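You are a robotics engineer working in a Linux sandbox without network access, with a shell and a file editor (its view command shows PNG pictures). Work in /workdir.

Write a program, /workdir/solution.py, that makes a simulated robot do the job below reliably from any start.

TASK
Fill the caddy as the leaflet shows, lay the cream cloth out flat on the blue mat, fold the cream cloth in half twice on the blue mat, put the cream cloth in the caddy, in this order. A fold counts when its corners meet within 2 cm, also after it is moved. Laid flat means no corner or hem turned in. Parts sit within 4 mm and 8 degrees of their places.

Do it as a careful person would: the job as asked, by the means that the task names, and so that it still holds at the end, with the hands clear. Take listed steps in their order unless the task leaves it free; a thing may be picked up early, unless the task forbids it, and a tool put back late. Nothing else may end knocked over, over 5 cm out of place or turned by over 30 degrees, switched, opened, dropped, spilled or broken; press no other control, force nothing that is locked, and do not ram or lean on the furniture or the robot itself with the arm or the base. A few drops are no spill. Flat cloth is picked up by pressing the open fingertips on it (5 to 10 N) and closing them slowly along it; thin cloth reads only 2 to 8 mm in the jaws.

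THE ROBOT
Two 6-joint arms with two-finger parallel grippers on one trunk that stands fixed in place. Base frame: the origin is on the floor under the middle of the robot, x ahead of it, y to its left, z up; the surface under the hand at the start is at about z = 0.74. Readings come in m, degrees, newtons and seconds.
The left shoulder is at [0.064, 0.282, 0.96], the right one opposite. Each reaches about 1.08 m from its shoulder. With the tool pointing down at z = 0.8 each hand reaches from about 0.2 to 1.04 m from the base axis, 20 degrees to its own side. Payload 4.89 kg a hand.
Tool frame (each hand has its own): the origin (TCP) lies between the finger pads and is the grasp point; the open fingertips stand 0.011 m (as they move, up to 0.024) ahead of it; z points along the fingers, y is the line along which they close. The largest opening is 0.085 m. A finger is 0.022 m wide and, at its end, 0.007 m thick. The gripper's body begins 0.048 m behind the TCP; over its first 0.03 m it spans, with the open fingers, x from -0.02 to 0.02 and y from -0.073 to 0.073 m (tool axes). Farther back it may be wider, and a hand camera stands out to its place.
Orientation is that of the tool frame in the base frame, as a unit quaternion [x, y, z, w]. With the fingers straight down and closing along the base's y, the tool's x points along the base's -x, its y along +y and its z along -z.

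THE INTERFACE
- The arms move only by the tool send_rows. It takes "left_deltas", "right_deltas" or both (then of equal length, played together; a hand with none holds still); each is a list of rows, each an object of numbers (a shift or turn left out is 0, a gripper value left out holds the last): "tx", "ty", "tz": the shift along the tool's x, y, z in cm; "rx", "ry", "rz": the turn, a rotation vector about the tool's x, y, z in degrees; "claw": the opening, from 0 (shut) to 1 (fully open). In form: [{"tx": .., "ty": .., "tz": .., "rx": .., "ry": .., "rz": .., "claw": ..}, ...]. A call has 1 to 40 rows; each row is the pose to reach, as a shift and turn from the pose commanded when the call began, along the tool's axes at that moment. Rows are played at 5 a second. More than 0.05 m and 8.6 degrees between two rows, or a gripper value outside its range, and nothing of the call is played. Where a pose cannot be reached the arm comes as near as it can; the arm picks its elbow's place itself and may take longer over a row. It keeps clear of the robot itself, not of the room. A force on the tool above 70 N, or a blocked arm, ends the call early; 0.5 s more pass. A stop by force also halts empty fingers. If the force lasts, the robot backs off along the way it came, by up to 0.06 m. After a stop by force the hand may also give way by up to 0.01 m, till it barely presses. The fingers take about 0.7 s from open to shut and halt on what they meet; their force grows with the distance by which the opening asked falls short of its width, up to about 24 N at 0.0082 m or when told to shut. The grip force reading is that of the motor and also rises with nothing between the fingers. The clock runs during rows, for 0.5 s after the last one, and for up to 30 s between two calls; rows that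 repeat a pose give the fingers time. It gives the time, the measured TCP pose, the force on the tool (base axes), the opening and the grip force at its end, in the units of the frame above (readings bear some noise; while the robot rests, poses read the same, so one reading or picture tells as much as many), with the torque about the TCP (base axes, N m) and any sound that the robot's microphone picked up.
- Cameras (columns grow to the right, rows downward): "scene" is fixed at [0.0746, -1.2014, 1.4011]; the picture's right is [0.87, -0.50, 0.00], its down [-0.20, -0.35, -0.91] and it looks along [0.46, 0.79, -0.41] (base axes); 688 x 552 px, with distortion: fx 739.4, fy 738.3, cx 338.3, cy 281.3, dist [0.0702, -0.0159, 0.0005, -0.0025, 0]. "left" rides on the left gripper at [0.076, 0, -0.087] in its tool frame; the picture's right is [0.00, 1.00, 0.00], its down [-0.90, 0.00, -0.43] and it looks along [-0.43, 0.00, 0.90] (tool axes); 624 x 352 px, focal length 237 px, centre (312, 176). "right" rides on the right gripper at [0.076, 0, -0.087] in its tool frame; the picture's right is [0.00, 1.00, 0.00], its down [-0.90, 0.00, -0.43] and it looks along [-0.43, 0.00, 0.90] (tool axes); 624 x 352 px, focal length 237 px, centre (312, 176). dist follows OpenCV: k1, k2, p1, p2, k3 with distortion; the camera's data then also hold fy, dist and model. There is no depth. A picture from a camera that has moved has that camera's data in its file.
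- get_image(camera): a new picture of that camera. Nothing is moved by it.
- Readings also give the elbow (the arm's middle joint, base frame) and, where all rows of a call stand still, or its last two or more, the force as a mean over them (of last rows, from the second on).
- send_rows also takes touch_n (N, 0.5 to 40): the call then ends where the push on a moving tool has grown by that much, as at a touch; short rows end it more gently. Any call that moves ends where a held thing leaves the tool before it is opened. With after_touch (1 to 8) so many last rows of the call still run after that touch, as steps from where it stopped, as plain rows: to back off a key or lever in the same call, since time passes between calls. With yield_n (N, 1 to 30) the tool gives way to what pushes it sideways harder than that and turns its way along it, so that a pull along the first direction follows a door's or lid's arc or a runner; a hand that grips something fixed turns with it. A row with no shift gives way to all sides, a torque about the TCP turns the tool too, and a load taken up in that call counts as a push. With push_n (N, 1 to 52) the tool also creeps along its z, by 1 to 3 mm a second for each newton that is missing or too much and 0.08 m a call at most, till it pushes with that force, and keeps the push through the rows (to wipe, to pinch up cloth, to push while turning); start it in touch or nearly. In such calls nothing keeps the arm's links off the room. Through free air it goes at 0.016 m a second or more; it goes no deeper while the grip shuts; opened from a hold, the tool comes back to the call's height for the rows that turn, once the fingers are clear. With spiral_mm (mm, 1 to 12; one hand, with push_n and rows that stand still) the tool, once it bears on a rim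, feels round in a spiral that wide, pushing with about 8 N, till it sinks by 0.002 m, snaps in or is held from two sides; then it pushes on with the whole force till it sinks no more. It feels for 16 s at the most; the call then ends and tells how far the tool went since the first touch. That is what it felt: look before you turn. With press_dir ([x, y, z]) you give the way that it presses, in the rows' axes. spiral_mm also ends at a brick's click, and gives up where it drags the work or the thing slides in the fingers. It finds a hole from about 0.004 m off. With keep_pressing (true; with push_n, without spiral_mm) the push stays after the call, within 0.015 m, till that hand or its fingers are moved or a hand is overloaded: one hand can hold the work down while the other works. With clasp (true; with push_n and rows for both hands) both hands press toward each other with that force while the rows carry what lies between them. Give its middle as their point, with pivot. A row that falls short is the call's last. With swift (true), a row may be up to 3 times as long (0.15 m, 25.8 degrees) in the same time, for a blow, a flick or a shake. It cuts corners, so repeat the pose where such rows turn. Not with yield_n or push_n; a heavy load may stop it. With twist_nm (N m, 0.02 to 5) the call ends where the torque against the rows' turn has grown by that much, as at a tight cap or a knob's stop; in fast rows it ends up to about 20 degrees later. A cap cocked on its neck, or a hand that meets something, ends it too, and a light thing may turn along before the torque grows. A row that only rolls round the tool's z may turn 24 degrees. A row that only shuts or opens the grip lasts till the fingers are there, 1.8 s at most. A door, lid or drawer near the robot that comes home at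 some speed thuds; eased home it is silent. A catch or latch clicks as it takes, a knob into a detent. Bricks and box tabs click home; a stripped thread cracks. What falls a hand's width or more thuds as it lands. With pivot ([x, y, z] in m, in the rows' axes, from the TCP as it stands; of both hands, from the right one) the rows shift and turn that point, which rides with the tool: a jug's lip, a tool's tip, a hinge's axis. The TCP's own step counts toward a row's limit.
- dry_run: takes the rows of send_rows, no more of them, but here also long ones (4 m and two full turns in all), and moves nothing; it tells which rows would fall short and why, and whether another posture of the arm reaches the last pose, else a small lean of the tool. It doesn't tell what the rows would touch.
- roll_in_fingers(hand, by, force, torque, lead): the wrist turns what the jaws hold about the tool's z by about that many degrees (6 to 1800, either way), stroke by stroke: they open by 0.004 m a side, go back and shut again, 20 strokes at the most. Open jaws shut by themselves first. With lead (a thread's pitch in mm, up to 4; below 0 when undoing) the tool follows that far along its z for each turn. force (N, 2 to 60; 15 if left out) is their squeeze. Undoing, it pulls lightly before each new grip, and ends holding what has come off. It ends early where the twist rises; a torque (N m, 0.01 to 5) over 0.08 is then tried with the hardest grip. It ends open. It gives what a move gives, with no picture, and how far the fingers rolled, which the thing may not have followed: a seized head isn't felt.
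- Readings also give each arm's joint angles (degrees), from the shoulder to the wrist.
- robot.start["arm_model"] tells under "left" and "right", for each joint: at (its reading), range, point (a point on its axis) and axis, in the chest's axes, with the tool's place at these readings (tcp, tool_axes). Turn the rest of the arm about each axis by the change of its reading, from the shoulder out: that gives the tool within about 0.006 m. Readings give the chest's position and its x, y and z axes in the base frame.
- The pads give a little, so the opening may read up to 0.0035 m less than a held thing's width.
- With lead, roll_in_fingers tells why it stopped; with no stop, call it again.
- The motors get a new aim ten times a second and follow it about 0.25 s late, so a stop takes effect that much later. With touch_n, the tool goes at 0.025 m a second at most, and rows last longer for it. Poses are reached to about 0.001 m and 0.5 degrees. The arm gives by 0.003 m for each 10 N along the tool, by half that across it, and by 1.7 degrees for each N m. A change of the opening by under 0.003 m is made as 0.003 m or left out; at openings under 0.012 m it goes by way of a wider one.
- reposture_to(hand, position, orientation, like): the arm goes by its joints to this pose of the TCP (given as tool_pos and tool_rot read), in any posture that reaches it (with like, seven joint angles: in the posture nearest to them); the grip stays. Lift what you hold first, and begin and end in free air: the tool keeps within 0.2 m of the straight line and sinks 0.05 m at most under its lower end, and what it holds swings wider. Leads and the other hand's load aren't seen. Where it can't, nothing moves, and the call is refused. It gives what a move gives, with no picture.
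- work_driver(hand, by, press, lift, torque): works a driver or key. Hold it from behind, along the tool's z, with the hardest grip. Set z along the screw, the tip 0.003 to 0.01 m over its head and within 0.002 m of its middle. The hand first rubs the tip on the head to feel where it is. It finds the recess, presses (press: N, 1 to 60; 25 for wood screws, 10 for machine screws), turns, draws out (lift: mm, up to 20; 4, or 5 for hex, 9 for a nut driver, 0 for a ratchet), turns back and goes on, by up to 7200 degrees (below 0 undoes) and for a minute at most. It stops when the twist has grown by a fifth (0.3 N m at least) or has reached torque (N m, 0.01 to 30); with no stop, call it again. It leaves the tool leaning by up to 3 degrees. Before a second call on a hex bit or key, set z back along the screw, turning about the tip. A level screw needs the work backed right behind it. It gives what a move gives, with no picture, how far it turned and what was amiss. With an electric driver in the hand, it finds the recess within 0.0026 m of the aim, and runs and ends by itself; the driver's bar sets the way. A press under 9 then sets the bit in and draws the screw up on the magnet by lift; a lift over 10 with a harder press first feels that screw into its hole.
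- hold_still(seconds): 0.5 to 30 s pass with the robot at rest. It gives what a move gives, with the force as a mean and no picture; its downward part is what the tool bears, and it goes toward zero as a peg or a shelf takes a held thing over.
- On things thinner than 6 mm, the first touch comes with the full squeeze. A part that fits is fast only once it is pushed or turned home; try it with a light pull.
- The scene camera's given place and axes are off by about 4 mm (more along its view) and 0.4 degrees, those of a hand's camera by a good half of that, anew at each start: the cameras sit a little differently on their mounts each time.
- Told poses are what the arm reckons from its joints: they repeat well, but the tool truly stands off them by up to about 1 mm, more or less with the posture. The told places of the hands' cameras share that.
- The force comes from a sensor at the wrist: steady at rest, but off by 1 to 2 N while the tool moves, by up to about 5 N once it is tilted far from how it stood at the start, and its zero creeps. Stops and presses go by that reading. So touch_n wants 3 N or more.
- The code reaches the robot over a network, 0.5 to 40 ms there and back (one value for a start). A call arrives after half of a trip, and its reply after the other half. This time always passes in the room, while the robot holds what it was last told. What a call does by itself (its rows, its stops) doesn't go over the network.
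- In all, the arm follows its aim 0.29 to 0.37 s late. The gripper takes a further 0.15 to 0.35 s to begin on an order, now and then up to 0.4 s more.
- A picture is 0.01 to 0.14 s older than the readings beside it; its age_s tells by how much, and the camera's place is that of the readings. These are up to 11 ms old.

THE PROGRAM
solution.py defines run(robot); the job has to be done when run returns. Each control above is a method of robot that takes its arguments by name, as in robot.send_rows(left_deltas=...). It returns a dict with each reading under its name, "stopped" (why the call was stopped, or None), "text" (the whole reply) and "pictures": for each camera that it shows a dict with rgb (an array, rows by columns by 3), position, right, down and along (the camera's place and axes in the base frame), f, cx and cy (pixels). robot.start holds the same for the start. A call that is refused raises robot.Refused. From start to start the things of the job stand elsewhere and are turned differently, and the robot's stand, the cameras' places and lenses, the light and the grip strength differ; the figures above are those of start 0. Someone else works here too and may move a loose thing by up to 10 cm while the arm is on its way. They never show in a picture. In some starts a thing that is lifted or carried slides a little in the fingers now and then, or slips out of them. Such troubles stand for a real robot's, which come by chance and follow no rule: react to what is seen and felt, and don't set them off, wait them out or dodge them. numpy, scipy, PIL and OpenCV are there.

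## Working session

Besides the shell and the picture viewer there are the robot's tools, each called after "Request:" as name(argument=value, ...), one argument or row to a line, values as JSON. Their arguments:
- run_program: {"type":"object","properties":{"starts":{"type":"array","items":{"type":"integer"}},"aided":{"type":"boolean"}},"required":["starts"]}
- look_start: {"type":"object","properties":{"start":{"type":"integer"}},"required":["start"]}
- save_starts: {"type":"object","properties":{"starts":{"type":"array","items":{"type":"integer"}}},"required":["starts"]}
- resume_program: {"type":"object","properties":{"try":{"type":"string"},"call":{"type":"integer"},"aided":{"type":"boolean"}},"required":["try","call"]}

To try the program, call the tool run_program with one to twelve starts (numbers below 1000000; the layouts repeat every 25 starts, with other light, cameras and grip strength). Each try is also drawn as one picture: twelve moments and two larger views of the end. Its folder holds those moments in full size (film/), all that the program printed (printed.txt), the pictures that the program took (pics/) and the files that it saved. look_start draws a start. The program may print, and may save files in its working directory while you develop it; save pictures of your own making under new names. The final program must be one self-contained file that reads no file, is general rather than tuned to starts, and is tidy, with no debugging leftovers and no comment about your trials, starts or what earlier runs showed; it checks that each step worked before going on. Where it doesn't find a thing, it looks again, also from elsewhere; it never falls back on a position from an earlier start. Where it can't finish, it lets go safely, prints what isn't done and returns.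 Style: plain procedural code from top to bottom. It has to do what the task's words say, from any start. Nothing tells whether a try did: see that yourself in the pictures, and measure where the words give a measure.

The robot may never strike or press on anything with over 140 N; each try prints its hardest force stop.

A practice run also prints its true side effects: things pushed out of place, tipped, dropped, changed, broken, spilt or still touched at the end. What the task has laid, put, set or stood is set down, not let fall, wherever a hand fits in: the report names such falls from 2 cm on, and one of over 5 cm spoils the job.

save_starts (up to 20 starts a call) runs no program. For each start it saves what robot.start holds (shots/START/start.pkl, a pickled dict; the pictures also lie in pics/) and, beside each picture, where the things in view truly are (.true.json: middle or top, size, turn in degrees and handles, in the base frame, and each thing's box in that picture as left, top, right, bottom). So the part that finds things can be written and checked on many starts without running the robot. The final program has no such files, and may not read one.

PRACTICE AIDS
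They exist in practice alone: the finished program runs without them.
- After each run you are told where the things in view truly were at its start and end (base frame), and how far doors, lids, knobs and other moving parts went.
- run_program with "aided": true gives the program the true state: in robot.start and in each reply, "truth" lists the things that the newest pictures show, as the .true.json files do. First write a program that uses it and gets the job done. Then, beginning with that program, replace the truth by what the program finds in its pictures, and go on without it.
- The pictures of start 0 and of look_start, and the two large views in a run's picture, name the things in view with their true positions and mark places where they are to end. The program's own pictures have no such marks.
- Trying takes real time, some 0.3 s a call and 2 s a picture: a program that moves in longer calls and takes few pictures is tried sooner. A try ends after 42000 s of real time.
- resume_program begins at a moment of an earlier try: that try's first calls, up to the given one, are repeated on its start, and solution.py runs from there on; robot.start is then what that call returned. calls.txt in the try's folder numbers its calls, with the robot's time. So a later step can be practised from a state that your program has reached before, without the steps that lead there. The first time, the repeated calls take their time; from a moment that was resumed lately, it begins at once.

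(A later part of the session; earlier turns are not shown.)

```bash
cd /workdir; cat src/50_parts.py src/35_findcloth.py; cat dev/devlog.py
```

```text
# ---------------------------------------------------------------- the survey

def first_found(what, find, hand, views):
    """Looks from one view after the other till find sees the thing."""
    for place, rot in views:
        found = find(look_from(hand, np.array(place), rot))
        if found is not None:
            return found
    raise Trouble(f'the {what} was not found')


def locate_caddy():
    x, y = S['mat'][:2] + (0, -0.35)
    S['caddy'] = first_found('caddy', lambda pic: find_caddy(pic, (x, y), 0.17, np.arange(-30, 31, 3)), 'right',
                             [((x + 0.04, y + dy, 1.04), down(0, lean)) for dy, lean in ((0, -20), (0.1, -20), (-0.05, -5))])


def calibrate(hand, outline, place, rot, slack, views):
    """Finds how a camera sits on its mount from views of a known thing. Gives that thing's pose, or None."""
    views = [(within_reach(hand, place + rot.apply(shift), axes), axes, FULL_OPEN) for shift, axes in views]
    send(hand, *views[0])
    pics = []
    for view in views:
        move({hand: [view] * 2})
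        pics.append(look(hand))
    place, rot, mount, share = fit_edges(pics, outline, place, rot, slack, mount_slack=(0.003, 0.3), reach=9)
    log('calibrated', hand, mount[:3] * 1000, np.degrees(mount[3:]), share, place)
    if share > 0.6:
        S['mount'][hand] = mount
        return place, rot


def locate_mat():
    S['mat'] = first_found('mat', find_mat, 'right', [((x, y, 1.06), down(0, -20))
                                                      for x, y in ((0.72, -0.15), (0.65, -0.25), (0.78, -0.05))])


def locate_edge():
    x, y = S['mat'][:2]
    S['edge'] = first_found("table's edge", find_edge, 'right',
                            [((x - 0.1, y + dy, z), down(0, -20)) for dy, z in ((-0.06, 0.92), (-0.12, 0.98), (0, 1.02))])
    log('edge', S['edge'] - x)


def locate_cloth():
    x, y = S['mat'][:2]
    S['cloth'] = first_found('cloth', cloth_outline, 'left',
                             [((x + dx, y + dy, 1.02), down(0, -20)) for dx, dy in ((-0.02, 0.33), (0, 0.1), (0.1, 0.4))])


def note_parts(pic, parts, fallen=False):
    for part in parts:
        found = find_part(pic, part, fallen=fallen) if part.name not in S['parts'] else None
        if found is not None:
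            S['parts'][part.name] = found
            log('  saw', part.name, found[0], found[1].apply(UP))


def table_views():
    """Views that between them show the whole table from several sides."""
    views = [('left', 0.06, 0.36, 0, 0), ('left', 0.10, 0.27, 0, 15), ('left', 0.08, 0.44, -20, 15),
             ('left', 0.02, 0.42, 0, -20), ('right', 0.04, 0, 0, -10), ('right', 0.04, -0.35, 0, -10),
             ('left', 0.12, 0.25, 45, 10), ('left', 0.12, 0.48, -45, 10), ('right', 0.06, -0.5, 0, 15),
             ('right', 0.06, 0, 0, 20)]
    return [(hand, at(S['mat'][:2] + (x, y), 1.04), down(yaw, lean)) for hand, x, y, yaw, lean in views]


def survey():
    """Finds the mat, the caddy, the leaflet and the parts."""
    move({hand: [(at(pose(hand)[0], 1.06), None, FULL_OPEN), (np.array([0.65, 0.27 * side, 1.06]), down(), FULL_OPEN)]
          for hand, side in HANDS.items()})
    locate_mat()
    for _ in range(3):
        locate_caddy()
        caddy = calibrate('right', caddy_outline, *S['caddy'], (0.005, 0.005, 0, 0, 0, 2),
                          [((0.06, 0, 0.22), down(0, -15)), ((0.11, -0.02, 0.15), down(-60)), ((0.13, 0, 0.14), down()),
                           ((0.11, 0.03, 0.15), down(90)), ((0.11, 0.02, 0.15), down(135))])
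        if caddy:
            S['caddy'] = caddy
            break
    else:
        raise Trouble('the camera could not be set true on the caddy')
    locate_mat()
    locate_edge()
    x, y = S['mat'][:2]
    S['leaflet'] = first_found('leaflet', find_leaflet, 'right',
                               [((x + 0.03, y + dy, 1.02), down(0, 15)) for dy in (-0.05, 0.08, -0.15)])
    log('mat', S['mat'], 'leaflet', S['leaflet'][0], heading(S['leaflet'][1].apply((1, 0, 0))))
    calibrate('left', mat_outline, S['mat'], Rot.identity(), (0.0007, 0.0007, 0, 0, 0, 0),
              [((0, 0.05, 0.24), down(0, -20)), ((0, 0.02, 0.19), down(-90, -10)), ((0, 0.02, 0.19), down(-45, 5))])
    locate_cloth()
    for hand, place, rot in table_views()[:4]:
        if len(S['parts']) < len(PARTS):
            note_parts(look_from(hand, place, rot), PARTS)


# ---------------------------------------------------------------- filling the caddy

def search(part):
    """Looks for a part from view after view, whether it stands or lies."""
    views = table_views()
    views.sort(key=lambda view: np.linalg.norm(view[1][:2] - S['lost_at'][:2]) if 'lost_at' in S else 0)
    for hand, place, rot in views:
        note_parts(look_from(hand, place, rot), [part], fallen=True)
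        if part.name in S['parts']:
            return True
    return False


def gap_for(part):
    return 2 * part.radius + 0.024


def plan_grip(part, place, rot):
    """The hand and the pose with which to take a part: within reach, clear of the rest, as upright as can be."""
    axis = rot.apply(UP)
    points = hand_points(gap_for(part))
    if axis[2] > 0.7:
        grips = [(place + axis * part.grip, down(yaw, lean), abs(lean) * 2e-4 + abs(yaw - 45) * 1e-5)
                 for yaw in range(-120, 121, 15) for lean in (0, 15, 30, 40, -15, -30)]
    else:
        raise Trouble(f'the {part.name} does not stand')
    plans = []
    for hand in HANDS:
        for tcp, axes, cost in grips:
            reach = min(reach_left(hand, tcp + UP * rise, axes) for rise in (0, 0.145))
            room = clearance(tcp + axes.apply(points) + UP * np.array([0, 0.05, 0.1])[:, None, None], part)
            direct = hand == 'right' and axes.apply(UP)[2] < -0.999 and tcp[1] < S['mat'][1] + MAT_HALF[1]
            if reach > 0 and (direct or hand == 'left' or tcp[1] < S['mat'][1]):
                plans.append((2 * min(reach, 0.015) + min(room, 0.02) - cost + 0.01 * direct, room, hand, tcp, axes, direct))
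    if not plans:
        raise Trouble(f'the {part.name} is out of reach')
    best = max(plans, key=lambda plan: plan[0])
    log('  grip', best[2], best[3], 'z', best[4].apply(UP), 'yaw', heading(-best[4].apply((1, 0, 0))), 'room', best[1])
    return best[2:]


def pick_up(part):
    """Takes hold of a part after a close look at it. Gives the hand, and whether it can go straight to the caddy."""
    for _ in range(5):
        place, rot = S['parts'].pop(part.name)
        S['lost_at'] = place
        hand, tcp, axes, direct = plan_grip(part, place, rot)
        top = max(p[2] for p in (place, place + rot.apply(UP * part.height))) + 0.05
        send(hand, at(tcp, max(top, tcp[2] + 0.06)), axes, gap_for(part))
        found = find_part(look(hand), part, near=place, fallen=True)
        if found is None:
            raise Trouble(f'the {part.name} is no longer there')
        shift = middle_of(part, *found) - middle_of(part, place, rot)
        log('  close', found[0], 'shift', shift, 'axis', found[1].apply(UP), truth_of(part, *found))
        if np.linalg.norm(shift) < 0.012 and found[1].apply(UP) @ rot.apply(UP) > 0.98:
            break
        S['parts'][part.name] = found
    else:
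        raise Trouble(f'the {part.name} is seen at a new place each time')
    tcp = tcp + shift
    move({hand: [(at(tcp, pose(hand)[0][2] - 0.02), axes, None)]})
    if move({hand: [(tcp, axes, None)]}, step=0.02, touch_n=8):
        raise Trouble(f'the fingers met something on the way to the {part.name}')
    play({hand: stay(hand, ROLL_GRIP * (part is ROLL), 4)})
    log('  width', width(hand), reading(hand, 'finger_force'))
    if not holds_part(hand) or width(hand) > 2 * part.radius + 0.004:
        raise Trouble(f'the {part.name} is not in the fingers')
    place, rot = found
    place = place - axes.apply((0, 1, 0)) * axes.inv().apply(middle_of(part, place, rot) - pose(hand)[0])[1]
    hold(hand, part, place, rot)
    return hand, direct


def holds_part(hand):
    return width(hand) > 0.012 and reading(hand, 'finger_force') > 1.5


def hold(hand, part, place, rot):
    """Notes how the part sits in the hand."""
    tcp, axes = pose(hand)
    S['held'] = hand, part, axes.inv().apply(place - tcp), axes.inv() * rot


def held_pose():
    hand, _, place, rot = S['held']
    tcp, axes = pose(hand)
    return tcp + axes.apply(place), axes * rot


def look_at_held():
    """Corrects how the part sits in the hand from a new picture; gives that picture with the part blanked."""
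    hand, part = S['held'][:2]
    pic = look(hand)
    found = find_held(pic, part, pose(hand), *held_pose())
    if not holds_part(hand):
        raise Trouble(f'the {part.name} is no longer in the fingers')
    if found is None: log('  NOT SEEN in hand')  # DEV
    found = found or held_pose()
    log('  held', (found[0] - held_pose()[0]) * 1000, found[1].apply(UP), truth_of(part, *found))
    hold(hand, part, *found)
    return without(pic, part, *found)


def upright_at(foot, yaw=None):
    """The waypoint at which the held part stands upright with its foot at a place."""
    hand, _, place, rot = S['held']
    axes = Rot.align_vectors([UP], [held_pose()[1].apply(UP)])[0] * pose(hand)[1]
    if yaw is not None:
        axes = turn('z', yaw + 90 - heading(axes.apply((0, 1, 0)))) * axes
    return foot - axes.apply(place), axes, None


def carry(foot, yaw):
    """Carries the held part, upright, to just over a place; it goes only as high as it has to."""
    hand, part = S['held'][:2]
    start, front = held_pose()[0], S['mat'][0] + 0.16
    for rise in np.arange(0.02, 0.15, 0.025):
        z = max(start[2] + rise, foot[2])
        feet = [at(start, z), at((min(start[0], front), start[1]), z), at(foot, z)]
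        way = [upright_at(feet[0]), upright_at(feet[1]), upright_at(feet[2], yaw), upright_at(foot, yaw)]
        points = [np.linspace(a + circle((0, 0, 0), part.radius, 8), b + circle((0, 0, 0), part.radius, 8), 30)
                  for a, b in zip(feet, feet[1:])]
        points += [np.linspace(*[tcp + axes.apply(hand_points(2 * part.radius)) for tcp, axes, _ in leg], 30)
                   for leg in zip(way, way[1:3])]
        if min(clearance(p[2:], part) for p in points) > 0.012:
            break
    log('  carry', rise)
    move({hand: way}, step=0.03)


def let_go(rise=0.0):
    hand, part = S['held'][:2]
    S['parts'][part.name] = held_pose()
    del S['held']
    tcp, axes = pose(hand)
    move({hand: stay(hand, gap_for(part)) + [(at(tcp, max(tcp[2] + 0.06, 0.9)), axes, None)]}, step=0.025)


def stand_on_mat():
    """Stands the held part on the middle of the mat, where both hands reach it."""
    hand, part = S['held'][:2]
    foot = S['mat'] + (0, 0.02, 0)
    now = heading(pose(hand)[1].apply((0, 1, 0))) - 90
    yaws = sorted(range(-120, 121, 15), key=lambda yaw: abs((yaw - now + 180) % 360 - 180))
    yaw = max(yaws, key=lambda yaw: min(reach_left(hand, *upright_at(foot + UP * 0.1, yaw)[:2]), 0.01))
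    other = 'left' if hand == 'right' else 'right'
    move({other: way_to(other, at((0.6, foot[1] + 0.38 * HANDS[other]), 0.98), down(), FULL_OPEN)})
    carry(foot + UP * 0.02, yaw)
    look_at_held()
    move({hand: [upright_at(foot + UP * 0.008)]})
    if not move({hand: [upright_at(foot - UP * 0.015)]}, step=0.003, touch_n=3):
        raise Trouble(f'the {part.name} did not meet the mat')
    log('  set', held_pose()[0] - foot)
    let_go()
    S['parts'][part.name] = at(S['parts'][part.name][0], MAT_Z), Rot.identity()


def aim_at_seat(part):
    """Looks at the held part and at its seat; gives the place of the seat, or None if the caddy has been moved."""
    pic = look_at_held()
    for seated in PARTS[:min(S['filled'], 3)]:
        pic = without(pic, seated, seat_of(seated), Rot.identity())
    place, rot, _, share = fit_edges([pic], caddy_outline, *S['caddy'], (0.002, 0.002, 0, 0, 0, 0.5), reach=7)
    log('  caddy', (place - S['caddy'][0]) * 1000, share, truth_of(None, place, rot))
    if share < 0.55:
        return None
    S['caddy'] = place, rot
    if part is STOPPER:
        place, rot, _, share = fit_edges([pic], part_outline(ROLL), seat_of(ROLL), Rot.identity(),
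                                         (0.003, 0.003, 0, 0, 0, 0), reach=9)
        log('  roll', (place - seat_of(ROLL)) * 1000, share, truth_of(ROLL, place, rot))
        return at(place, seat_of(part)[2]) if share > 0.4 else None
    return seat_of(part)


def push_home(seat):
    """Pushes on the held part, giving way sideways, for as long as it sinks toward its seat."""
    for _ in range(8):
        before = pose('right')[0][2]
        play({'right': stay('right', None, 6)}, push_n=10, yield_n=1.5)
        log('  push', held_pose()[0] - seat, reading('right', 'contact_force'), reading('right', 'torque'))
        if before - pose('right')[0][2] < 0.001 or held_pose()[0][2] < seat[2]:
            break
    move({'right': [(pose('right')[0] + UP * 0.0003 * reading('right', 'contact_force')[2], None, None)]})


def insert():
    """Puts the part in the right hand into its seat, aiming from over the caddy's plain floor."""
    part = S['held'][1]
    mouth = TABLE_Z + part.mouth
    beside = S['caddy'][1].apply((-0.075, -0.2 * part.seat[1], 0))
    carry(at(seat_of(part) + beside, mouth + 0.015), 90)
    for miss in [np.zeros(3)] * 2 + list(circle((0, 0, 0), 0.001, 4)[:4]):
        move({'right': [upright_at(at(seat_of(part) + beside, mouth + 0.015))]}, step=0.02)
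        seat = aim_at_seat(part)
        if seat is None:
            stand_on_mat()
            locate_caddy()
            raise Trouble('the caddy has been moved')
        move({'right': [upright_at(at(seat + miss, mouth + rise)) for rise in (0.015, 0.008)]}, step=0.02)
        touched = move({'right': [upright_at(seat + miss - UP * 0.012)]}, step=0.004, touch_n=6)
        above = held_pose()[0][2] - seat[2]
        log('  down', touched, above, reading('right', 'contact_force'), reading('right', 'torque'))
        if touched and above > 0.003:
            push_home(seat)
        if touched and held_pose()[0][2] - seat[2] < 0.003:
            let_go()
            return
        move({'right': [(pose('right')[0] + UP * (mouth + 0.012 - held_pose()[0][2]), None, None)]}, step=0.01)
    stand_on_mat()
    raise Trouble(f'the {part.name} does not go in')


def free_hands():
    """Sets down what is held where it is, opens the hands and lifts them apart."""
    if 'held' in S:
        hand = S['held'][0]
        S['lost_at'] = pose(hand)[0]
        if holds_part(hand):
            move({hand: [(at(pose(hand)[0], TABLE_Z + 0.02), None, None)]}, step=0.004, touch_n=4)
        del S['held']
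    low = {hand: (pose(hand)[0], min(width(hand) + 0.024, FULL_OPEN)) for hand in HANDS if pose(hand)[0][2] < 0.92}
    if low:
        apart = 0.08 * (len(low) - 1)
        move({hand: stay(hand, opening) + [(at(tcp + (0, share * apart * HANDS[hand], 0), z), None, opening)
                                           for share, z in ((0.1, tcp[2] + 0.02), (1, 0.93))]
              for hand, (tcp, opening) in low.items()}, step=0.025)


def put_in_caddy(part):
    for _ in range(12):
        try:
            if part.name not in S['parts'] and not search(part):
                raise Trouble(f'the {part.name} was not found')
            hand, direct = pick_up(part)
            if not direct:
                stand_on_mat()
                continue
            insert()
            move({'right': [(pose('right')[0] + (0, -0.02, 0.02), None, FULL_OPEN)]})
            if is_seated(look('right'), part):
                S['parts'][part.name] = seat_of(part), Rot.identity()
                log('  in', truth_of(part, seat_of(part), Rot.identity()))
                return
            del S['parts'][part.name]
        except Trouble as trouble:
            log('TROUBLE', trouble, [pose(h)[0] for h in HANDS])
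            free_hands()
            S['robot'].get_image(camera='scene')  # DEV
            if any(t in str(trouble) for t in ('not found', 'not stand', 'not go in', 'caddy has')): raise  # DEV
    raise Trouble(f'the {part.name} could not be put in')


def fill_caddy():
    for part in PARTS:
        log('PART', part.name)
        put_in_caddy(part)
        S['filled'] += 1


# ---------------------------------------------------------------- finding the cloth

def cloth_outline(*pics):
    """The outline of the cloth on the table and the mat, as points a millimetre apart; None if it isn't seen.

    Each place is judged from the nearest camera that sees it."""
    points = S['mat'] + grid(np.arange(-0.215, 0.3, 0.001), np.arange(-0.23, 0.62, 0.001), [0.001])[:, :, 0]
    covers, distances = [], []
    for pic in pics:
        uv = project(pic, points)
        maps = {name: sample(values * pic['clear'], uv) for name, values in pic['maps'].items()}
        stripes = maps['table'] + maps['orange'] + maps['brown'] + 0.5 * maps['white']
        covers.append(maps['cloth'] + stripes * on_mat(points, -0.003))
        distances.append(np.linalg.norm(points - pic['position'], axis=-1) + (sample(pic['clear'], uv) < 0.99))
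    cover = np.choose(np.argmin(distances, 0), covers)
    mask = cv2.morphologyEx(np.uint8(cover > 0.5), cv2.MORPH_OPEN, np.ones((3, 3)))
    mask = cv2.morphologyEx(mask, cv2.MORPH_CLOSE, cv2.getStructuringElement(cv2.MORPH_ELLIPSE, (25, 25)))
    contours, _ = cv2.findContours(mask, cv2.RETR_EXTERNAL, cv2.CHAIN_APPROX_NONE)
    contour = max(contours, key=cv2.contourArea, default=None)
    if contour is None or cv2.contourArea(contour) < 5000:
        return None
    return points[contour[:, 0, 1], contour[:, 0, 0], :2]


def area_of(outline):
    return cv2.contourArea(np.float32(outline))


def corners_of(outline):
    """The near right, far right, far left and near left corner of an outline."""
    slant = (cv2.minAreaRect(np.float32(outline))[2] + 45) % 90 - 45
    diagonals = turn('z', slant).apply([(-1, -1, 0), (1, -1, 0), (1, 1, 0), (-1, 1, 0)])[:, :2]
    return np.array([outline[reach > reach.max() - 0.0008].mean(0) for reach in diagonals @ outline.T])


def edge_at(outline, point, direction):
    """The outermost place at which a line from a point in some direction meets the outline."""
    along, across = (outline - point) @ direction, (outline - point) @ (-direction[1], direction[0])
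    return point + direction * along[np.abs(across) < max(0.003, np.abs(across).min() + 0.001)].max()


import os, time
np.set_printoptions(precision=4, suppress=True, linewidth=200)
_NAMES = {'starch bottle': 'blue starch bottle', 'stain stick': 'yellow stain stick', 'clothes brush': 'round clothes brush', 'lint roll': 'green lint roll', 'stopper': 'orange stopper'}
def log(*a):
    t = S['now']['time'] if 'now' in S else 0
    line = f'{t:6.1f} ' + ' '.join(f'{x:.4g}' if isinstance(x, float) else str(x) for x in a)
    if 'robot' in S:
        with open('log.txt', 'a') as f: f.write(line + '\n')
    elif S.get('verbose'): print(line)
def truth_of(part, place, rot):
    name = _NAMES[part.name] if part else 'caddy'
    T = [t for t in S.get('truth') or [] if t['name'] == name and 'centre' in t]
    if not T: return ''
    c = middle_of(part, place, rot) if part else place + UP * 0.032
    return f"| err {np.round((c - T[0]['centre']) * 1000, 1)} tilt {T[0]['tilt']}"
def true_cloth():
    T = [t for t in S.get('truth') or S['now'].get('truth') or [] if t['name'] == 'cream cloth']
    return T[0] if T else None
def variant():
    return int(os.getcwd().split('start')[-1]) // 25
def dump(hand, reply):
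    import pickle, inspect
    S['truth'] = reply.get('truth')
    S['n'] = S.get('n', 0) + 1
    d = {k: v for k, v in S.items() if k not in ('robot', 'now', 'held')}
    d['now'] = {k: v for k, v in S['now'].items() if k not in ('pictures', 'arm_model')}
    if 'held' in S: d['held'] = (S['held'][0], S['held'][1].name, *S['held'][2:])
    who = [f.function for f in inspect.stack()[2:5] if f.function != 'look_from'][0]
    pickle.dump((hand, dict(reply['pictures'][hand]), d), open(f"d{S['n']:03d}_{who}.pkl", 'wb'))
def restore(robot, f):
    import pickle, glob
    d = pickle.load(open(sorted(glob.glob('/workdir/runs/' + f))[-1], 'rb'))[2]
    S.clear(); S.update(d); S.update(robot=robot, now=robot.start)
    if 'held' in S: S['held'] = (S['held'][0], {p.name: p for p in PARTS}[S['held'][1]], *S['held'][2:])
def cloth_truth():
    T = [t for t in (S['now'].get('truth') or []) if t['name'] == 'cream cloth']
    T = T or [t for t in (S.get('truth') or []) if t['name'] == 'cream cloth']
    return T[0] if T else None
def cloth_report(seen=None):
    t = cloth_truth()
    if t is None: return ''
    C = np.array(t['own_corners'])[[1, 2, 3, 0]]
    s = f"true {np.round((C - S['mat']) * 1000).astype(int).tolist()} open {t['lies_open']} top {t['top_z']}"
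    D = np.linalg.norm(C[:, None] - C[None], axis=-1) * 1000
    if D.max() < 120:
        return f"at {np.round((C.mean(0) - S['mat']) * 1000).astype(int).tolist()} {np.round((C - C.mean(0)) * 1000).astype(int).tolist()} top {t['top_z']} SPREAD {D.max():.0f}"
    elif D[1, 2] < 100: s += f" B-T near {np.round((C[3] - C[0]) * 1000)} far {np.round((C[2] - C[1])[:2] * 1000)}"
    elif D[0, 1] < 150: s += f" PAIRS {np.round((C[0] - C[1])[:2] * 1000)} {np.round((C[3] - C[2])[:2] * 1000)}"
    else: s += f" sides {D[0,1]:.0f} {D[1,2]:.0f} {D[2,3]:.0f} {D[3,0]:.0f}"
    if seen is not None: s += f" seen-true {np.round((seen - C[:, :2]) * 1000).astype(int).tolist()}"
    return s
def quick_start(robot):
    """skips the parts: mat, caddy from the truth, cameras calibrated on the mat"""
    S.clear()
    S.update(robot=robot, now=robot.start, mount={hand: np.zeros(6) for hand in HANDS}, parts={}, filled=0)
    S['mat'] = np.array([t for t in robot.start['truth'] if t['name'] == 'blue mat'][0]['top'])
    S['caddy'] = at(S['mat'][:2] + (-0.015, -0.37), TABLE_Z), Rot.identity()
    for hand, side in HANDS.items():
        calibrate(hand, mat_outline, S['mat'], Rot.identity(), (0.0003, 0.0003, 0, 0, 0, 0),
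              [((0, 0.05 * side, 0.24), down(0, -20)), ((0, 0.02 * side, 0.19), down(-90 * side, -10)), ((0, 0.02 * side, 0.19), down(-45 * side, 5))])
    locate_edge()
def spread_true():
    C = np.array(cloth_truth()['own_corners'])
    return np.linalg.norm(C[:, None] - C[None], axis=-1).max()
```

```bash
cd /workdir; cat src/20_vision.py src/30_findparts.py; cat dev/g.sh dev/t22.py dev/t26.py dev/build.py
```

```text
# ---------------------------------------------------------------- pictures

def colour_maps(rgb):
    """For each colour, how likely each pixel is to have it. Table and mat tell the cast and the exposure."""
    logs = np.log(cv2.GaussianBlur(rgb, (0, 0), 0.8) + 4)
    tint = np.dstack([logs[..., 0] - logs[..., 1], logs[..., 2] - logs[..., 1], logs.mean(-1)])
    cast = np.vstack([tint[::3, ::3].reshape(-1, 3) - COLOURS[name][0] for name in ('table', 'mat')])
    cast = cast[np.hypot(cast[:, 0], cast[:, 1]) < 0.13]
    tint -= np.median(cast, 0) if len(cast) > 300 else (0, 0, 4.3)
    like = {name: (1 + (((tint - np.float32(mean)) / np.float32(spread)) ** 2).sum(-1) / 8) ** -5 / np.prod(spread)
            for name, (mean, spread) in COLOURS.items()}
    total = sum(like.values()) + 0.02
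    return {name: (value / total).astype(np.float32) for name, value in like.items()}, tint


def clear_of_fingers(pic, opening):
    """1 where the picture is not hidden by the hand's own fingers, else 0."""
    rows, columns = pic['rgb'].shape[:2]
    tip = np.array([0.011 - 0.076, opening / 2, ahead(opening) + 0.087])
    depth = tip @ (-0.43, 0, 0.90)
    u, v = pic['f'] * tip[1] / depth, pic['cy'] + pic['f'] * (tip @ (-0.90, 0, -0.43)) / depth
    mask = np.ones((rows, columns), np.float32)
    for side in (-1, 1):
        finger = [(u - 6, v - 9), (u + 26, v - 9), (u + 52, v + 26), (u + 112, v + 38), (columns / 2, rows - 12),
                  (columns / 2, rows), (0, rows), (0, rows - 24), (u - 6, rows - 24)]
        cv2.fillPoly(mask, [np.int32([(pic['cx'] + side * a, b) for a, b in finger])], 0)
    return mask


def prepared(raw, opening, mount):
    """A camera's picture with what is derived from it; mount corrects the camera's place and axes."""
    rgb = np.asarray(raw['rgb'], np.float32)
    pic = dict(rgb=rgb, f=raw['f'], cx=raw['cx'] - 0.5, cy=raw['cy'] - 0.5, position=np.array(raw['position']),
               axes=Rot.from_matrix(np.array([raw['right'], raw['down'], raw['along']]).T).as_matrix())
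    pic['smooth'] = cv2.GaussianBlur(rgb, (0, 0), 0.7)
    du, dv = (cv2.Sobel(pic['smooth'], -1, *order) / 8 for order in ((1, 0), (0, 1)))
    edges = np.dstack([(du * du - dv * dv).sum(-1), 2 * (du * dv).sum(-1)])
    pic['edges'] = cv2.GaussianBlur(edges / ((du * du + dv * dv).sum(-1, keepdims=True) + 30), (0, 0), 0.7)
    pic['maps'], pic['tint'] = colour_maps(rgb)
    pic['clear'] = clear_of_fingers(pic, opening)
    return remounted(pic, mount)


def remounted(pic, mount):
    return dict(pic, position=pic['position'] + pic['axes'] @ mount[:3],
                axes=pic['axes'] @ Rot.from_rotvec(mount[3:]).as_matrix())


def project(pic, points):
    d = (points - pic['position']) @ pic['axes']
    return d[..., :2] * (pic['f'] / np.maximum(d[..., 2:], 1e-3)) + (pic['cx'], pic['cy'])


def back_project(pic, uv, z):
    uv = np.asarray(uv, float)
    rays = np.concatenate([uv - (pic['cx'], pic['cy']), np.full_like(uv[..., :1], pic['f'])], -1) @ pic['axes'].T
    return pic['position'] + rays * (z - pic['position'][2]) / np.minimum(rays[..., 2:], -1e-3)


def sample(image, uv):
    """The image's values at an array of pixel places with two leading axes; 0 outside the picture."""
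    return cv2.remap(image, np.clip(uv, -9, 9999).astype(np.float32), None, cv2.INTER_LINEAR)


def edge_scores(pic, segments, shifts):
    """For each shift, the share of the segments that then lie along an edge in the picture."""
    ends = project(pic, segments)
    along = ends[:, 1] - ends[:, 0]
    u, v = (along / np.maximum(np.linalg.norm(along, axis=1, keepdims=True), 1e-6)).T
    edges = sample(pic['edges'] * pic['clear'][..., None], project(pic, segments.mean(1) + shifts[:, None]))
    return (edges[..., 0] * (v * v - u * u) - 2 * edges[..., 1] * u * v).mean(1)


def edge_offsets(pic, uv, normals, reach):
    """How far along its normal the clearest edge lies from each pixel place, and how far to trust it."""
    steps = np.arange(-reach - 1, reach + 1.1, 0.5)
    lines = uv[:, None] + normals[:, None] * steps[:, None]
    colours = sample(pic['smooth'], lines)
    change = np.linalg.norm(colours[:, 2:] - colours[:, :-2], axis=-1)
    best = 1 + np.argmax((change * np.exp(-0.5 * (steps[1:-1] / reach) ** 2))[:, 1:-1], 1)
    before, peak, after = (change[np.arange(len(uv)), best + k] for k in (-1, 0, 1))
    offsets = steps[best + 1] + 0.25 * (before - after) / np.minimum(before - 2 * peak + after, -1e-6)
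    seen = (sample(pic['clear'], lines).min(1) > 0.99) & (peak >= np.maximum(before, after))
    return np.where(seen, offsets, 0), np.clip(peak / 10, 0, 1) * seen


def fit_edges(pics, outline, place, rot, slack, pivot=None, frame=Rot.identity(), mount_slack=(0, 0), reach=5):
    """Moves a model until its outline lies on the pictures' edges.

    outline(pic, place, rot) gives short segments in the model's own axes. slack holds the shifts (m) and
    turns (degrees) to be expected along the frame's axes, mount_slack those of the camera on its mount.
    Gives the place, the rotation, the camera's correction and the share of the outline that fits."""
    scale = np.r_[slack[:3], np.radians(slack[3:]), [mount_slack[0]] * 3, [np.radians(mount_slack[1])] * 3]
    pivot = place if pivot is None else pivot

    def moved(x):
        step = x * scale
        twist = Rot.from_rotvec(frame.apply(step[3:6]))
        return pivot + twist.apply(place - pivot) + frame.apply(step[:3]), twist * rot, step[6:]

    def misses(x):
        p, r, mount = moved(x)
        return np.concatenate([((project(remounted(pic, mount), p + r.apply(points)) - uv) * normals).sum(1)
                               for pic, points, uv, normals in found])

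    x, trust = np.zeros(12), np.zeros(0)
    for width in (reach, (reach + 2) / 2, 2, 2):
        p, r, mount = moved(x)
        found, trusts = [], []
        for pic in pics:
            view = remounted(pic, mount)
            segments = outline(view, p, r)
            ends = project(view, p + segments @ r.as_matrix().T)
            along = ends[:, 1] - ends[:, 0]
            normals = along[:, ::-1] * (1, -1) / np.maximum(np.linalg.norm(along, axis=1, keepdims=True), 1e-6)
            offsets, sure = edge_offsets(view, ends.mean(1), normals, width)
            shown = sample(view['clear'], ends.mean(1)[None])[0] > 0.99
            found.append((pic, segments.mean(1)[shown], (ends.mean(1) + normals * offsets[:, None])[shown],
                          normals[shown]))
            trusts.append(sure[shown])
        trust = np.concatenate(trusts)
        if trust.sum() < 10:
            return place, rot, np.zeros(6), 0.0
        for _ in range(3):
            weights = np.sqrt(trust / (1 + (misses(x) / (0.25 * width)) ** 2))
            x = least_squares(lambda y: np.r_[misses(y) * weights, y], x, method='lm', max_nfev=40).x
    return *moved(x), float(np.mean((np.abs(misses(x)) < 1) & (trust > 0.2)))


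# ---------------------------------------------------------------- finding the mat, the leaflet and the caddy

def segments_of(points):
    return np.stack([points[:-1], points[1:]], 1)


def circle(middle, radius, count=48):
    angles = np.linspace(0, 2 * np.pi, count + 1)
    return np.asarray(middle) + radius * np.stack([np.cos(angles), np.sin(angles), 0 * angles], 1)


def rectangle_sides(half, z, inset):
    """The four sides as (outward normal, points along it)."""
    sides = []
    for k in (0, 1):
        for sign in (-1, 1):
            normal, along = np.eye(3)[k] * sign, np.eye(3)[1 - k]
            run = np.linspace(inset - half[1 - k], half[1 - k] - inset, 40)
            sides.append((normal, normal * half[k] + along * run[:, None] + UP * z))
    return sides


def best_match(pic, evidence, points, wanted, places, yaws):
    """The place and yaw at which the evidence (-1 to 1) under the points best agrees with what is wanted."""
    evidence = cv2.GaussianBlur(evidence * pic['clear'], (0, 0), 1.0)
    scores = np.array([sample(evidence, project(pic, places[:, None] + turn('z', yaw).apply(points))) @ wanted
                       for yaw in yaws]) / np.abs(wanted).sum()
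    k, i = np.unravel_index(np.argmax(scores), scores.shape)
    return places[i], turn('z', yaws[k]), scores[k, i]


def border_points(half, z, gap):
    sides = rectangle_sides(half, z, 0.015)
    inner, outer = (np.vstack([run[::4] + normal * shift for normal, run in sides]) for shift in (-gap, gap))
    return np.vstack([inner, outer]), np.r_[np.ones(len(inner)), -np.ones(len(outer))]


def mat_outline(pic, place, rot):
    return np.vstack([segments_of(run) for _, run in rectangle_sides(MAT_HALF, 0, 0.01)])


def find_mat(pic):
    """The middle of the mat's top, or None."""
    places = grid(np.arange(0.45, 0.95, 0.004), np.arange(-0.35, 0.3, 0.004), [MAT_Z]).reshape(-1, 3)
    place, rot, score = best_match(pic, 2 * pic['maps']['mat'] - 1, *border_points(MAT_HALF, 0, 0.005), places, [0])
    place, _, _, share = fit_edges([pic], mat_outline, place, rot, (0.005, 0.005, 0, 0, 0, 0))
    return place if score > 0.4 and share > 0.4 else None


def table_edge(pic, place, rot):
    return segments_of(np.outer(np.linspace(-0.12, 0.12, 60), (0, 1, 0)))


def find_edge(pic):
    """The x of the table's near edge, or None."""
    run = np.outer(np.linspace(-0.12, 0.12, 20), (0, 1, 0))
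    places = at(S['mat'], TABLE_Z) - np.outer(np.arange(0.185, 0.3, 0.002), (1, 0, 0)) - (0, 0.06, 0)
    place, rot, score = best_match(pic, 2 * pic['maps']['table'] - 1, np.vstack([run + (0.006, 0, 0), run - (0.006, 0, 0)]),
                                   np.repeat([1, -1], len(run)), places, [0])
    place, _, _, share = fit_edges([pic], table_edge, place, rot, (0.01, 0, 0, 0, 0, 0), reach=8)
    return place[0] if score > 0.4 and share > 0.5 else None


def find_leaflet(pic):
    """The middle of the leaflet's lower edge and its rotation, or None."""
    up_the_face = LEAFLET_SLOPE * np.linspace(0.01, 0.15, 8)[:, None]
    lower, sides = np.outer(np.linspace(-0.2, 0.2, 21), (0, 1, 0)), []
    for sign in (-1, 1):
        sides.append([up_the_face + (0, sign * (LEAFLET_HALF + gap), 0) for gap in (-0.006, 0.01)])
    inner = np.vstack([lower + LEAFLET_SLOPE * 0.006] + [side[0] for side in sides])
    outer = np.vstack([lower - (0.008, 0, 0)] + [side[1] for side in sides])
    places = at(S['mat'], TABLE_Z) + grid(np.arange(0.16, 0.36, 0.004), np.arange(-0.35, 0.25, 0.006), [0]).reshape(-1, 3)
    evidence = 1 - 2 * (pic['maps']['table'] + pic['maps']['mat'])
    place, rot, score = best_match(pic, evidence, np.vstack([inner, outer]),
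                                   np.r_[np.ones(len(inner)), -np.ones(len(outer))], places, np.arange(-30, 31, 2))
    return (place, rot) if score > 0.4 else None


def from_leaflet(points):
    """How far the nearest of the points is from the leaflet and its stand; below 0 inside."""
    place, rot = S['leaflet']
    x, y, z = rot.inv().apply(points - place).T
    return np.max([z * LEAFLET_SLOPE[0] - x * LEAFLET_SLOPE[2], np.abs(y) - LEAFLET_HALF, z - 0.265], 0).min()


def caddy_outline(pic, place, rot):
    """The rims of the empty holes, the bare peg, and the walls' edges that stand out against the table."""
    eye = rot.inv().apply(pic['position'] - place)
    lines = [circle(middle, radius) for middle, radius in HOLES[S['filled']:]]
    if S['filled'] <= len(HOLES):
        lines.append(circle(PEG + UP * PEG_Z, 0.011))
        toward = (eye - PEG) * (1, 1, 0)
        if np.linalg.norm(toward) > 0.04:
            spread = np.degrees(np.arccos(PEG_RADIUS / np.linalg.norm(toward)))
            lines += [PEG + turn('z', angle).apply(unit(toward)) * PEG_RADIUS + np.outer(np.linspace(0.025, 0.057, 13), UP)
                      for angle in (-spread, spread)]
    lines += [run - UP * RIM_Z * (normal @ (eye - run[0]) > 0)
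              for normal, run in rectangle_sides(CADDY_HALF + 0.0002, RIM_Z, 0.015)]
    return np.vstack([segments_of(line) for line in lines])


def find_caddy(pic, near, span, yaws):
    """The caddy's place and rotation within span of a point, or None."""
    points, wanted = border_points(CADDY_HALF, RIM_Z, 0.006)
    evidence = 1 - 2 * (pic['maps']['table'] + pic['maps']['mat'])
    place, rot = at(near, TABLE_Z), turn('z', np.mean(yaws))
    for step, reach, turns in ((0.006, span, yaws), (0.002, 0.008, None)):
        steps = np.arange(-reach, reach + 1e-6, step)
        turns = heading(rot.apply((1, 0, 0))) + np.arange(-3, 4) if turns is None else turns
        place, rot, score = best_match(pic, evidence, points, wanted, place + grid(steps, steps, [0]).reshape(-1, 3),
                                       turns)
    place, rot, _, share = fit_edges([pic], caddy_outline, place, rot, (0.005, 0.005, 0, 0, 0, 2), reach=7)
    return (place, rot) if score > 0.2 and share > 0.55 else None


# ---------------------------------------------------------------- finding the parts

RINGS = {part.name: [np.vstack([circle((0, 0, z / 1000), r / 1000) for z, r in piece]) for piece in part.pieces]
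         for part in PARTS}


def on_mat(points, margin=0.0):
    return (np.abs(np.asarray(points)[..., :2] - S['mat'][:2]) < MAT_HALF + margin).all(-1)


def floor_at(xy):
    """The height of whatever a thing at this place would rest on."""
    place, rot = S['caddy']
    if (np.abs(rot.inv().apply(at(xy, place[2]) - place)[:2]) < CADDY_HALF).all():
        return place[2] + FLOOR_Z
    return MAT_Z if on_mat(xy) else TABLE_Z


def part_hulls(pic, part, place, rot):
    """The outline of each piece: its points on the part and their pixel places."""
    hulls = []
    for ring in RINGS[part.name]:
        uv = project(pic, place + rot.apply(ring)).astype(np.float32)
        order = cv2.convexHull(uv, returnPoints=False)[:, 0]
        hulls.append((ring[order], uv[order]))
    return hulls


def part_outline(part):
    def outline(pic, place, rot):
        hulls = part_hulls(pic, part, place, rot)
        from_above = rot.inv().apply(pic['position'] - place)[2] > part.height
        segments = []
        for points, uv in hulls:
            others = [] if from_above and uv is hulls[-1][1] else [other for _, other in hulls if other is not uv]
            for k in range(len(uv)):
                count = int(min(np.linalg.norm(uv[k] - uv[k - 1]) / 3, 60)) + 1
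                run, pixels = (np.linspace(line[k - 1], line[k], count + 1) for line in (points, uv))
                segments += [segment for segment, (u, v) in zip(segments_of(run), segments_of(pixels).mean(1))
                             if all(cv2.pointPolygonTest(other, (float(u), float(v)), True) < -0.5 for other in others)]
        return np.array(segments)
    return outline


def part_evidence(pic, part):
    """Above 0 where a pixel has the part's colours, below 0 where it shows the table, mat or cloth."""
    maps = dict(pic['maps'])
    rows, columns = pic['clear'].shape
    floor = back_project(pic, grid(np.arange(rows), np.arange(columns))[..., ::-1], MAT_Z)
    beside_mat = ~on_mat(floor, 0.005)
    maps['blue'], maps['mat'] = maps['blue'] + maps['mat'] * beside_mat, maps['mat'] * ~beside_mat
    place, rot = S['caddy']
    maps['white'] = maps['white'] * (np.abs((floor - place) @ rot.as_matrix())[..., :2] > CADDY_HALF + 0.02).any(-1)
    weights = dict(table=-1, mat=-1, cloth=-0.6, white=-0.5)
    weights.update(zip(part.colours, (1, 0.8)))
    return np.pad(sum(weight * maps[name] for name, weight in weights.items()) * pic['clear'], 200)


def best_shift(pic, part, evidence, place, rot, reach):
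    """The shift in pixels at which the part's shape covers the most evidence, that amount, and the shape's area."""
    hulls = [uv for _, uv in part_hulls(pic, part, place, rot)]
    low, high = np.floor(np.vstack(hulls).min(0)).astype(int), np.ceil(np.vstack(hulls).max(0)).astype(int) + 1
    if (low - reach < -200).any() or (high + reach + 200 > evidence.shape[::-1]).any():
        return np.zeros(2), 0.0, 1.0
    shape = np.zeros((high - low)[::-1], np.float32)
    for uv in hulls:
        cv2.fillConvexPoly(shape, np.int32((uv - low) * 16), 1, shift=4)
    (left, top), (right, bottom) = low + 200 - reach, high + 200 + reach
    _, score, _, spot = cv2.minMaxLoc(cv2.matchTemplate(evidence[top:bottom, left:right], shape, cv2.TM_CCORR))
    return np.array(spot) - reach, score, shape.sum()


def resting(part, middle, rot):
    """The place of the part's foot when it rests, turned by rot, with its middle over a point."""
    lowest = min(rot.apply(ring)[:, 2].min() for ring in RINGS[part.name])
    return at(middle[:2] - rot.apply(UP * part.height / 2)[:2], floor_at(middle) - lowest)


def middle_of(part, place, rot):
    return place + rot.apply(UP * part.height / 2)


def find_part(pic, part, near=None, span=0.15, fallen=False):
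    """The place of the part's foot and its rotation, or None. With fallen, it may also lie or stand on its head."""
    evidence = part_evidence(pic, part)
    own = cv2.morphologyEx(np.uint8(pic['maps'][part.colours[0]] * pic['clear'] > 0.5), cv2.MORPH_OPEN, np.ones((3, 3)))
    _, _, stats, centres = cv2.connectedComponentsWithStats(own)
    spots = [back_project(pic, centres[k], TABLE_Z + part.height / 3)
             for k in 1 + np.argsort(-stats[1:, 4]) if stats[k, 4] > 20]
    spots = [p for p in spots if (np.linalg.norm((p - near)[:2]) < span if near is not None else on_table(p))]
    rots = [Rot.identity()]
    if fallen:
        rots += [turn('x', 180)] + [turn('z', yaw) * turn('y', 90) for yaw in range(0, 360, 15)]
    best = None
    for spot in spots[:3]:
        for rot in rots:
            middle = spot
            for reach in (30, 8, 3):
                place = resting(part, middle, rot)
                shift, score, area = best_shift(pic, part, evidence, place, rot, reach)
                middle = middle_of(part, place, rot)
                middle = back_project(pic, project(pic, middle) + shift, middle[2])
            score *= 1.0 if rot is rots[0] else 0.93
            if score / area > 0.3 and from_leaflet(middle[None]) > 0 and (best is None or score > best[0]):
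                best = score, resting(part, middle, rot), rot
    if best is None:
        return None
    _, place, rot = best
    place, rot, _, share = fit_edges([pic], part_outline(part), place, rot, (0.003, 0.003, 0.0003, 0.3, 0.3, 8),
                                     pivot=middle_of(part, place, rot), reach=3)
    log('   fit', part.name, best[0], share, rot.apply(UP))  # DEV
    return (place, rot) if share > 0.3 else None


def on_table(p):
    return -0.24 < p[0] - S['mat'][0] < 0.47 and -0.8 < p[1] - S['mat'][1] < 0.72


def find_held(pic, part, tool, place, rot):
    """Where a held part really is, given the tool's pose and where the part should be; None if it isn't seen.

    Between the pads it can have slid along the tool's x and z, and tipped about its y."""
    tcp, axes = tool
    pic = dict(pic, clear=np.ones_like(pic['clear']))
    in_shade = project(pic, tcp + axes.apply((-0.5 * part.radius, 0, -0.028)))[1]
    pic['clear'][int(in_shade if part.height - part.grip > 0.028 else -28):] = 0
    outline = part_outline(part)
    kept = fit_edges([pic], outline, place, rot, (0.0005, 0.0005, 0.0002, 0.3, 0.2, 0), pivot=tcp, frame=axes, reach=2)
    segments = outline(pic, *kept[:2])
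    foot = kept[0] + segments[segments[..., 2].max(1) < 0.004] @ kept[1].as_matrix().T
    log('   foot', edge_scores(pic, foot, np.zeros((1, 3)))[0] if len(foot) else 0, kept[3])
    if kept[3] > 0.2 and (len(foot) < 5 or edge_scores(pic, foot, np.zeros((1, 3)))[0] > 0.3):
        return kept[:2]
    segments = place + outline(pic, place, rot) @ rot.as_matrix().T
    shifts = grid(np.arange(-0.008, 0.0081, 0.001), [0], np.arange(-0.006, 0.03, 0.001)).reshape(-1, 3)
    best = (-np.inf,)
    for tip in np.arange(-24, 25, 1.5):
        twist = Rot.from_rotvec(axes.apply((0, tip, 0)), degrees=True)
        scores = edge_scores(pic, tcp + (segments - tcp) @ twist.as_matrix().T, axes.apply(shifts))
        scores -= 0.06 * np.tanh(np.abs(shifts) @ (200, 0, 60) + abs(tip) / 10)
        k = np.argmax(scores)
        if scores[k] > best[0]:
            best = scores[k], tcp + twist.apply(place - tcp) + axes.apply(shifts[k]), twist * rot
    place, rot, _, share = fit_edges([pic], outline, *best[1:], (0.001, 0.0005, 0.001, 0.7, 1, 0),
                                     pivot=tcp, frame=axes, reach=3)
    log('   SLID in hand', best[0], share)
    return (place, rot) if share > 0.3 else None


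def without(pic, part, place, rot):
    """The picture with a part's shape counted as hidden."""
    clear = pic['clear'].copy()
    for _, uv in part_hulls(pic, part, place, rot):
        cv2.fillConvexPoly(clear, np.int32(uv), 0)
        cv2.polylines(clear, [np.int32(uv)], True, 0, 7)
    return dict(pic, clear=clear)


def seat_of(part):
    place, rot = S['caddy']
    return place + rot.apply(part.seat)


def is_seated(pic, part):
    shift, score, area = best_shift(pic, part, part_evidence(pic, part), seat_of(part), Rot.identity(), 0)
    log('seated?', part.name, score / area)
    return score / area > 0.15
#!/bin/bash
# g.sh RUN regex [starts]: compact log lines
r=$1; re=$2; shift 2
for d in runs/${r}_start*; do s=${d##*start}; [ $# -gt 0 ] && ! [[ " $* " == *" $s "* ]] && continue
echo "== $s"; grep -E "$re" $d/log.txt | sed -E 's/array\(([^)]*)\)/\1/g; s/np.float64\(([^)]*)\)/\1/g; s/, /,/g; s/ +/ /g; s/ open [0-9.]+//; s/top 0\./top /; s/\[ /[/g; s/\. / /g; s/\.\]/]/g; s/ seen-true.*//' | cut -c1-${W:-200}; done
exec(open('/workdir/dev/lib.py').read())
ims=[]
k=float(os.environ.get('K',0.75))
for pat in sys.argv[2:]:
    for f in sorted(glob.glob('/workdir/runs/'+pat)):
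        hand,p=undump(f); ims.append(cv2.resize(p['rgb'][...,::-1].astype(np.uint8).copy(),None,fx=k,fy=k,interpolation=cv2.INTER_AREA)); cv2.putText(ims[-1],f.split('/')[-2][4:]+' '+f.split('/')[-1][:4]+' '+hand,(5,15),0,.5,(0,255,0))
tile(ims,int(sys.argv[1]))
# t26.py cols scale l,t,r,b patterns
exec(open('/workdir/dev/lib.py').read())
ims=[]; k=float(sys.argv[2]); l,t,r,b=map(int,sys.argv[3].split(','))
for pat in sys.argv[4:]:
    for f in sorted(glob.glob('/workdir/runs/'+pat)):
        hand,raw,d=pickle.load(open(f,'rb')); im=np.asarray(raw['rgb'])[t:b,l:r,::-1].astype(np.float32)
        im=(255*(im/255)**0.7).astype(np.uint8)
        ims.append(cv2.resize(im,None,fx=k,fy=k,interpolation=cv2.INTER_CUBIC)); cv2.putText(ims[-1],f.split('/')[-2][:3]+f.split('/')[-2][9:].rjust(4)+' '+f.split('/')[-1][:4],(5,15),0,.5,(0,255,0))
tile(ims,int(sys.argv[1]))
"""build.py dev [extra files replacing 90_run] | build.py final"""
import glob, sys, re, ast
files = sorted(glob.glob('/workdir/src/*.py'))
if sys.argv[1] == 'dev':
    s = ''.join(open(f).read() for f in files + ['/workdir/dev/devlog.py'] + sys.argv[2:])
else:
    s = ''.join(open(f).read() for f in files)
    drop = set()
    for n in ast.walk(ast.parse(s)):
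        if isinstance(n, ast.Expr) and isinstance(n.value, ast.Call) and getattr(n.value.func, 'id', '') == 'log':
            drop |= set(range(n.lineno, n.end_lineno + 1))
    s = ''.join(l for k, l in enumerate(s.splitlines(True), 1) if k not in drop and '# DEV' not in l)
compile(s, 'solution.py', 'exec')
open('/workdir/solution.py', 'w').write(s)
print(len(s.splitlines()), 'lines')
```

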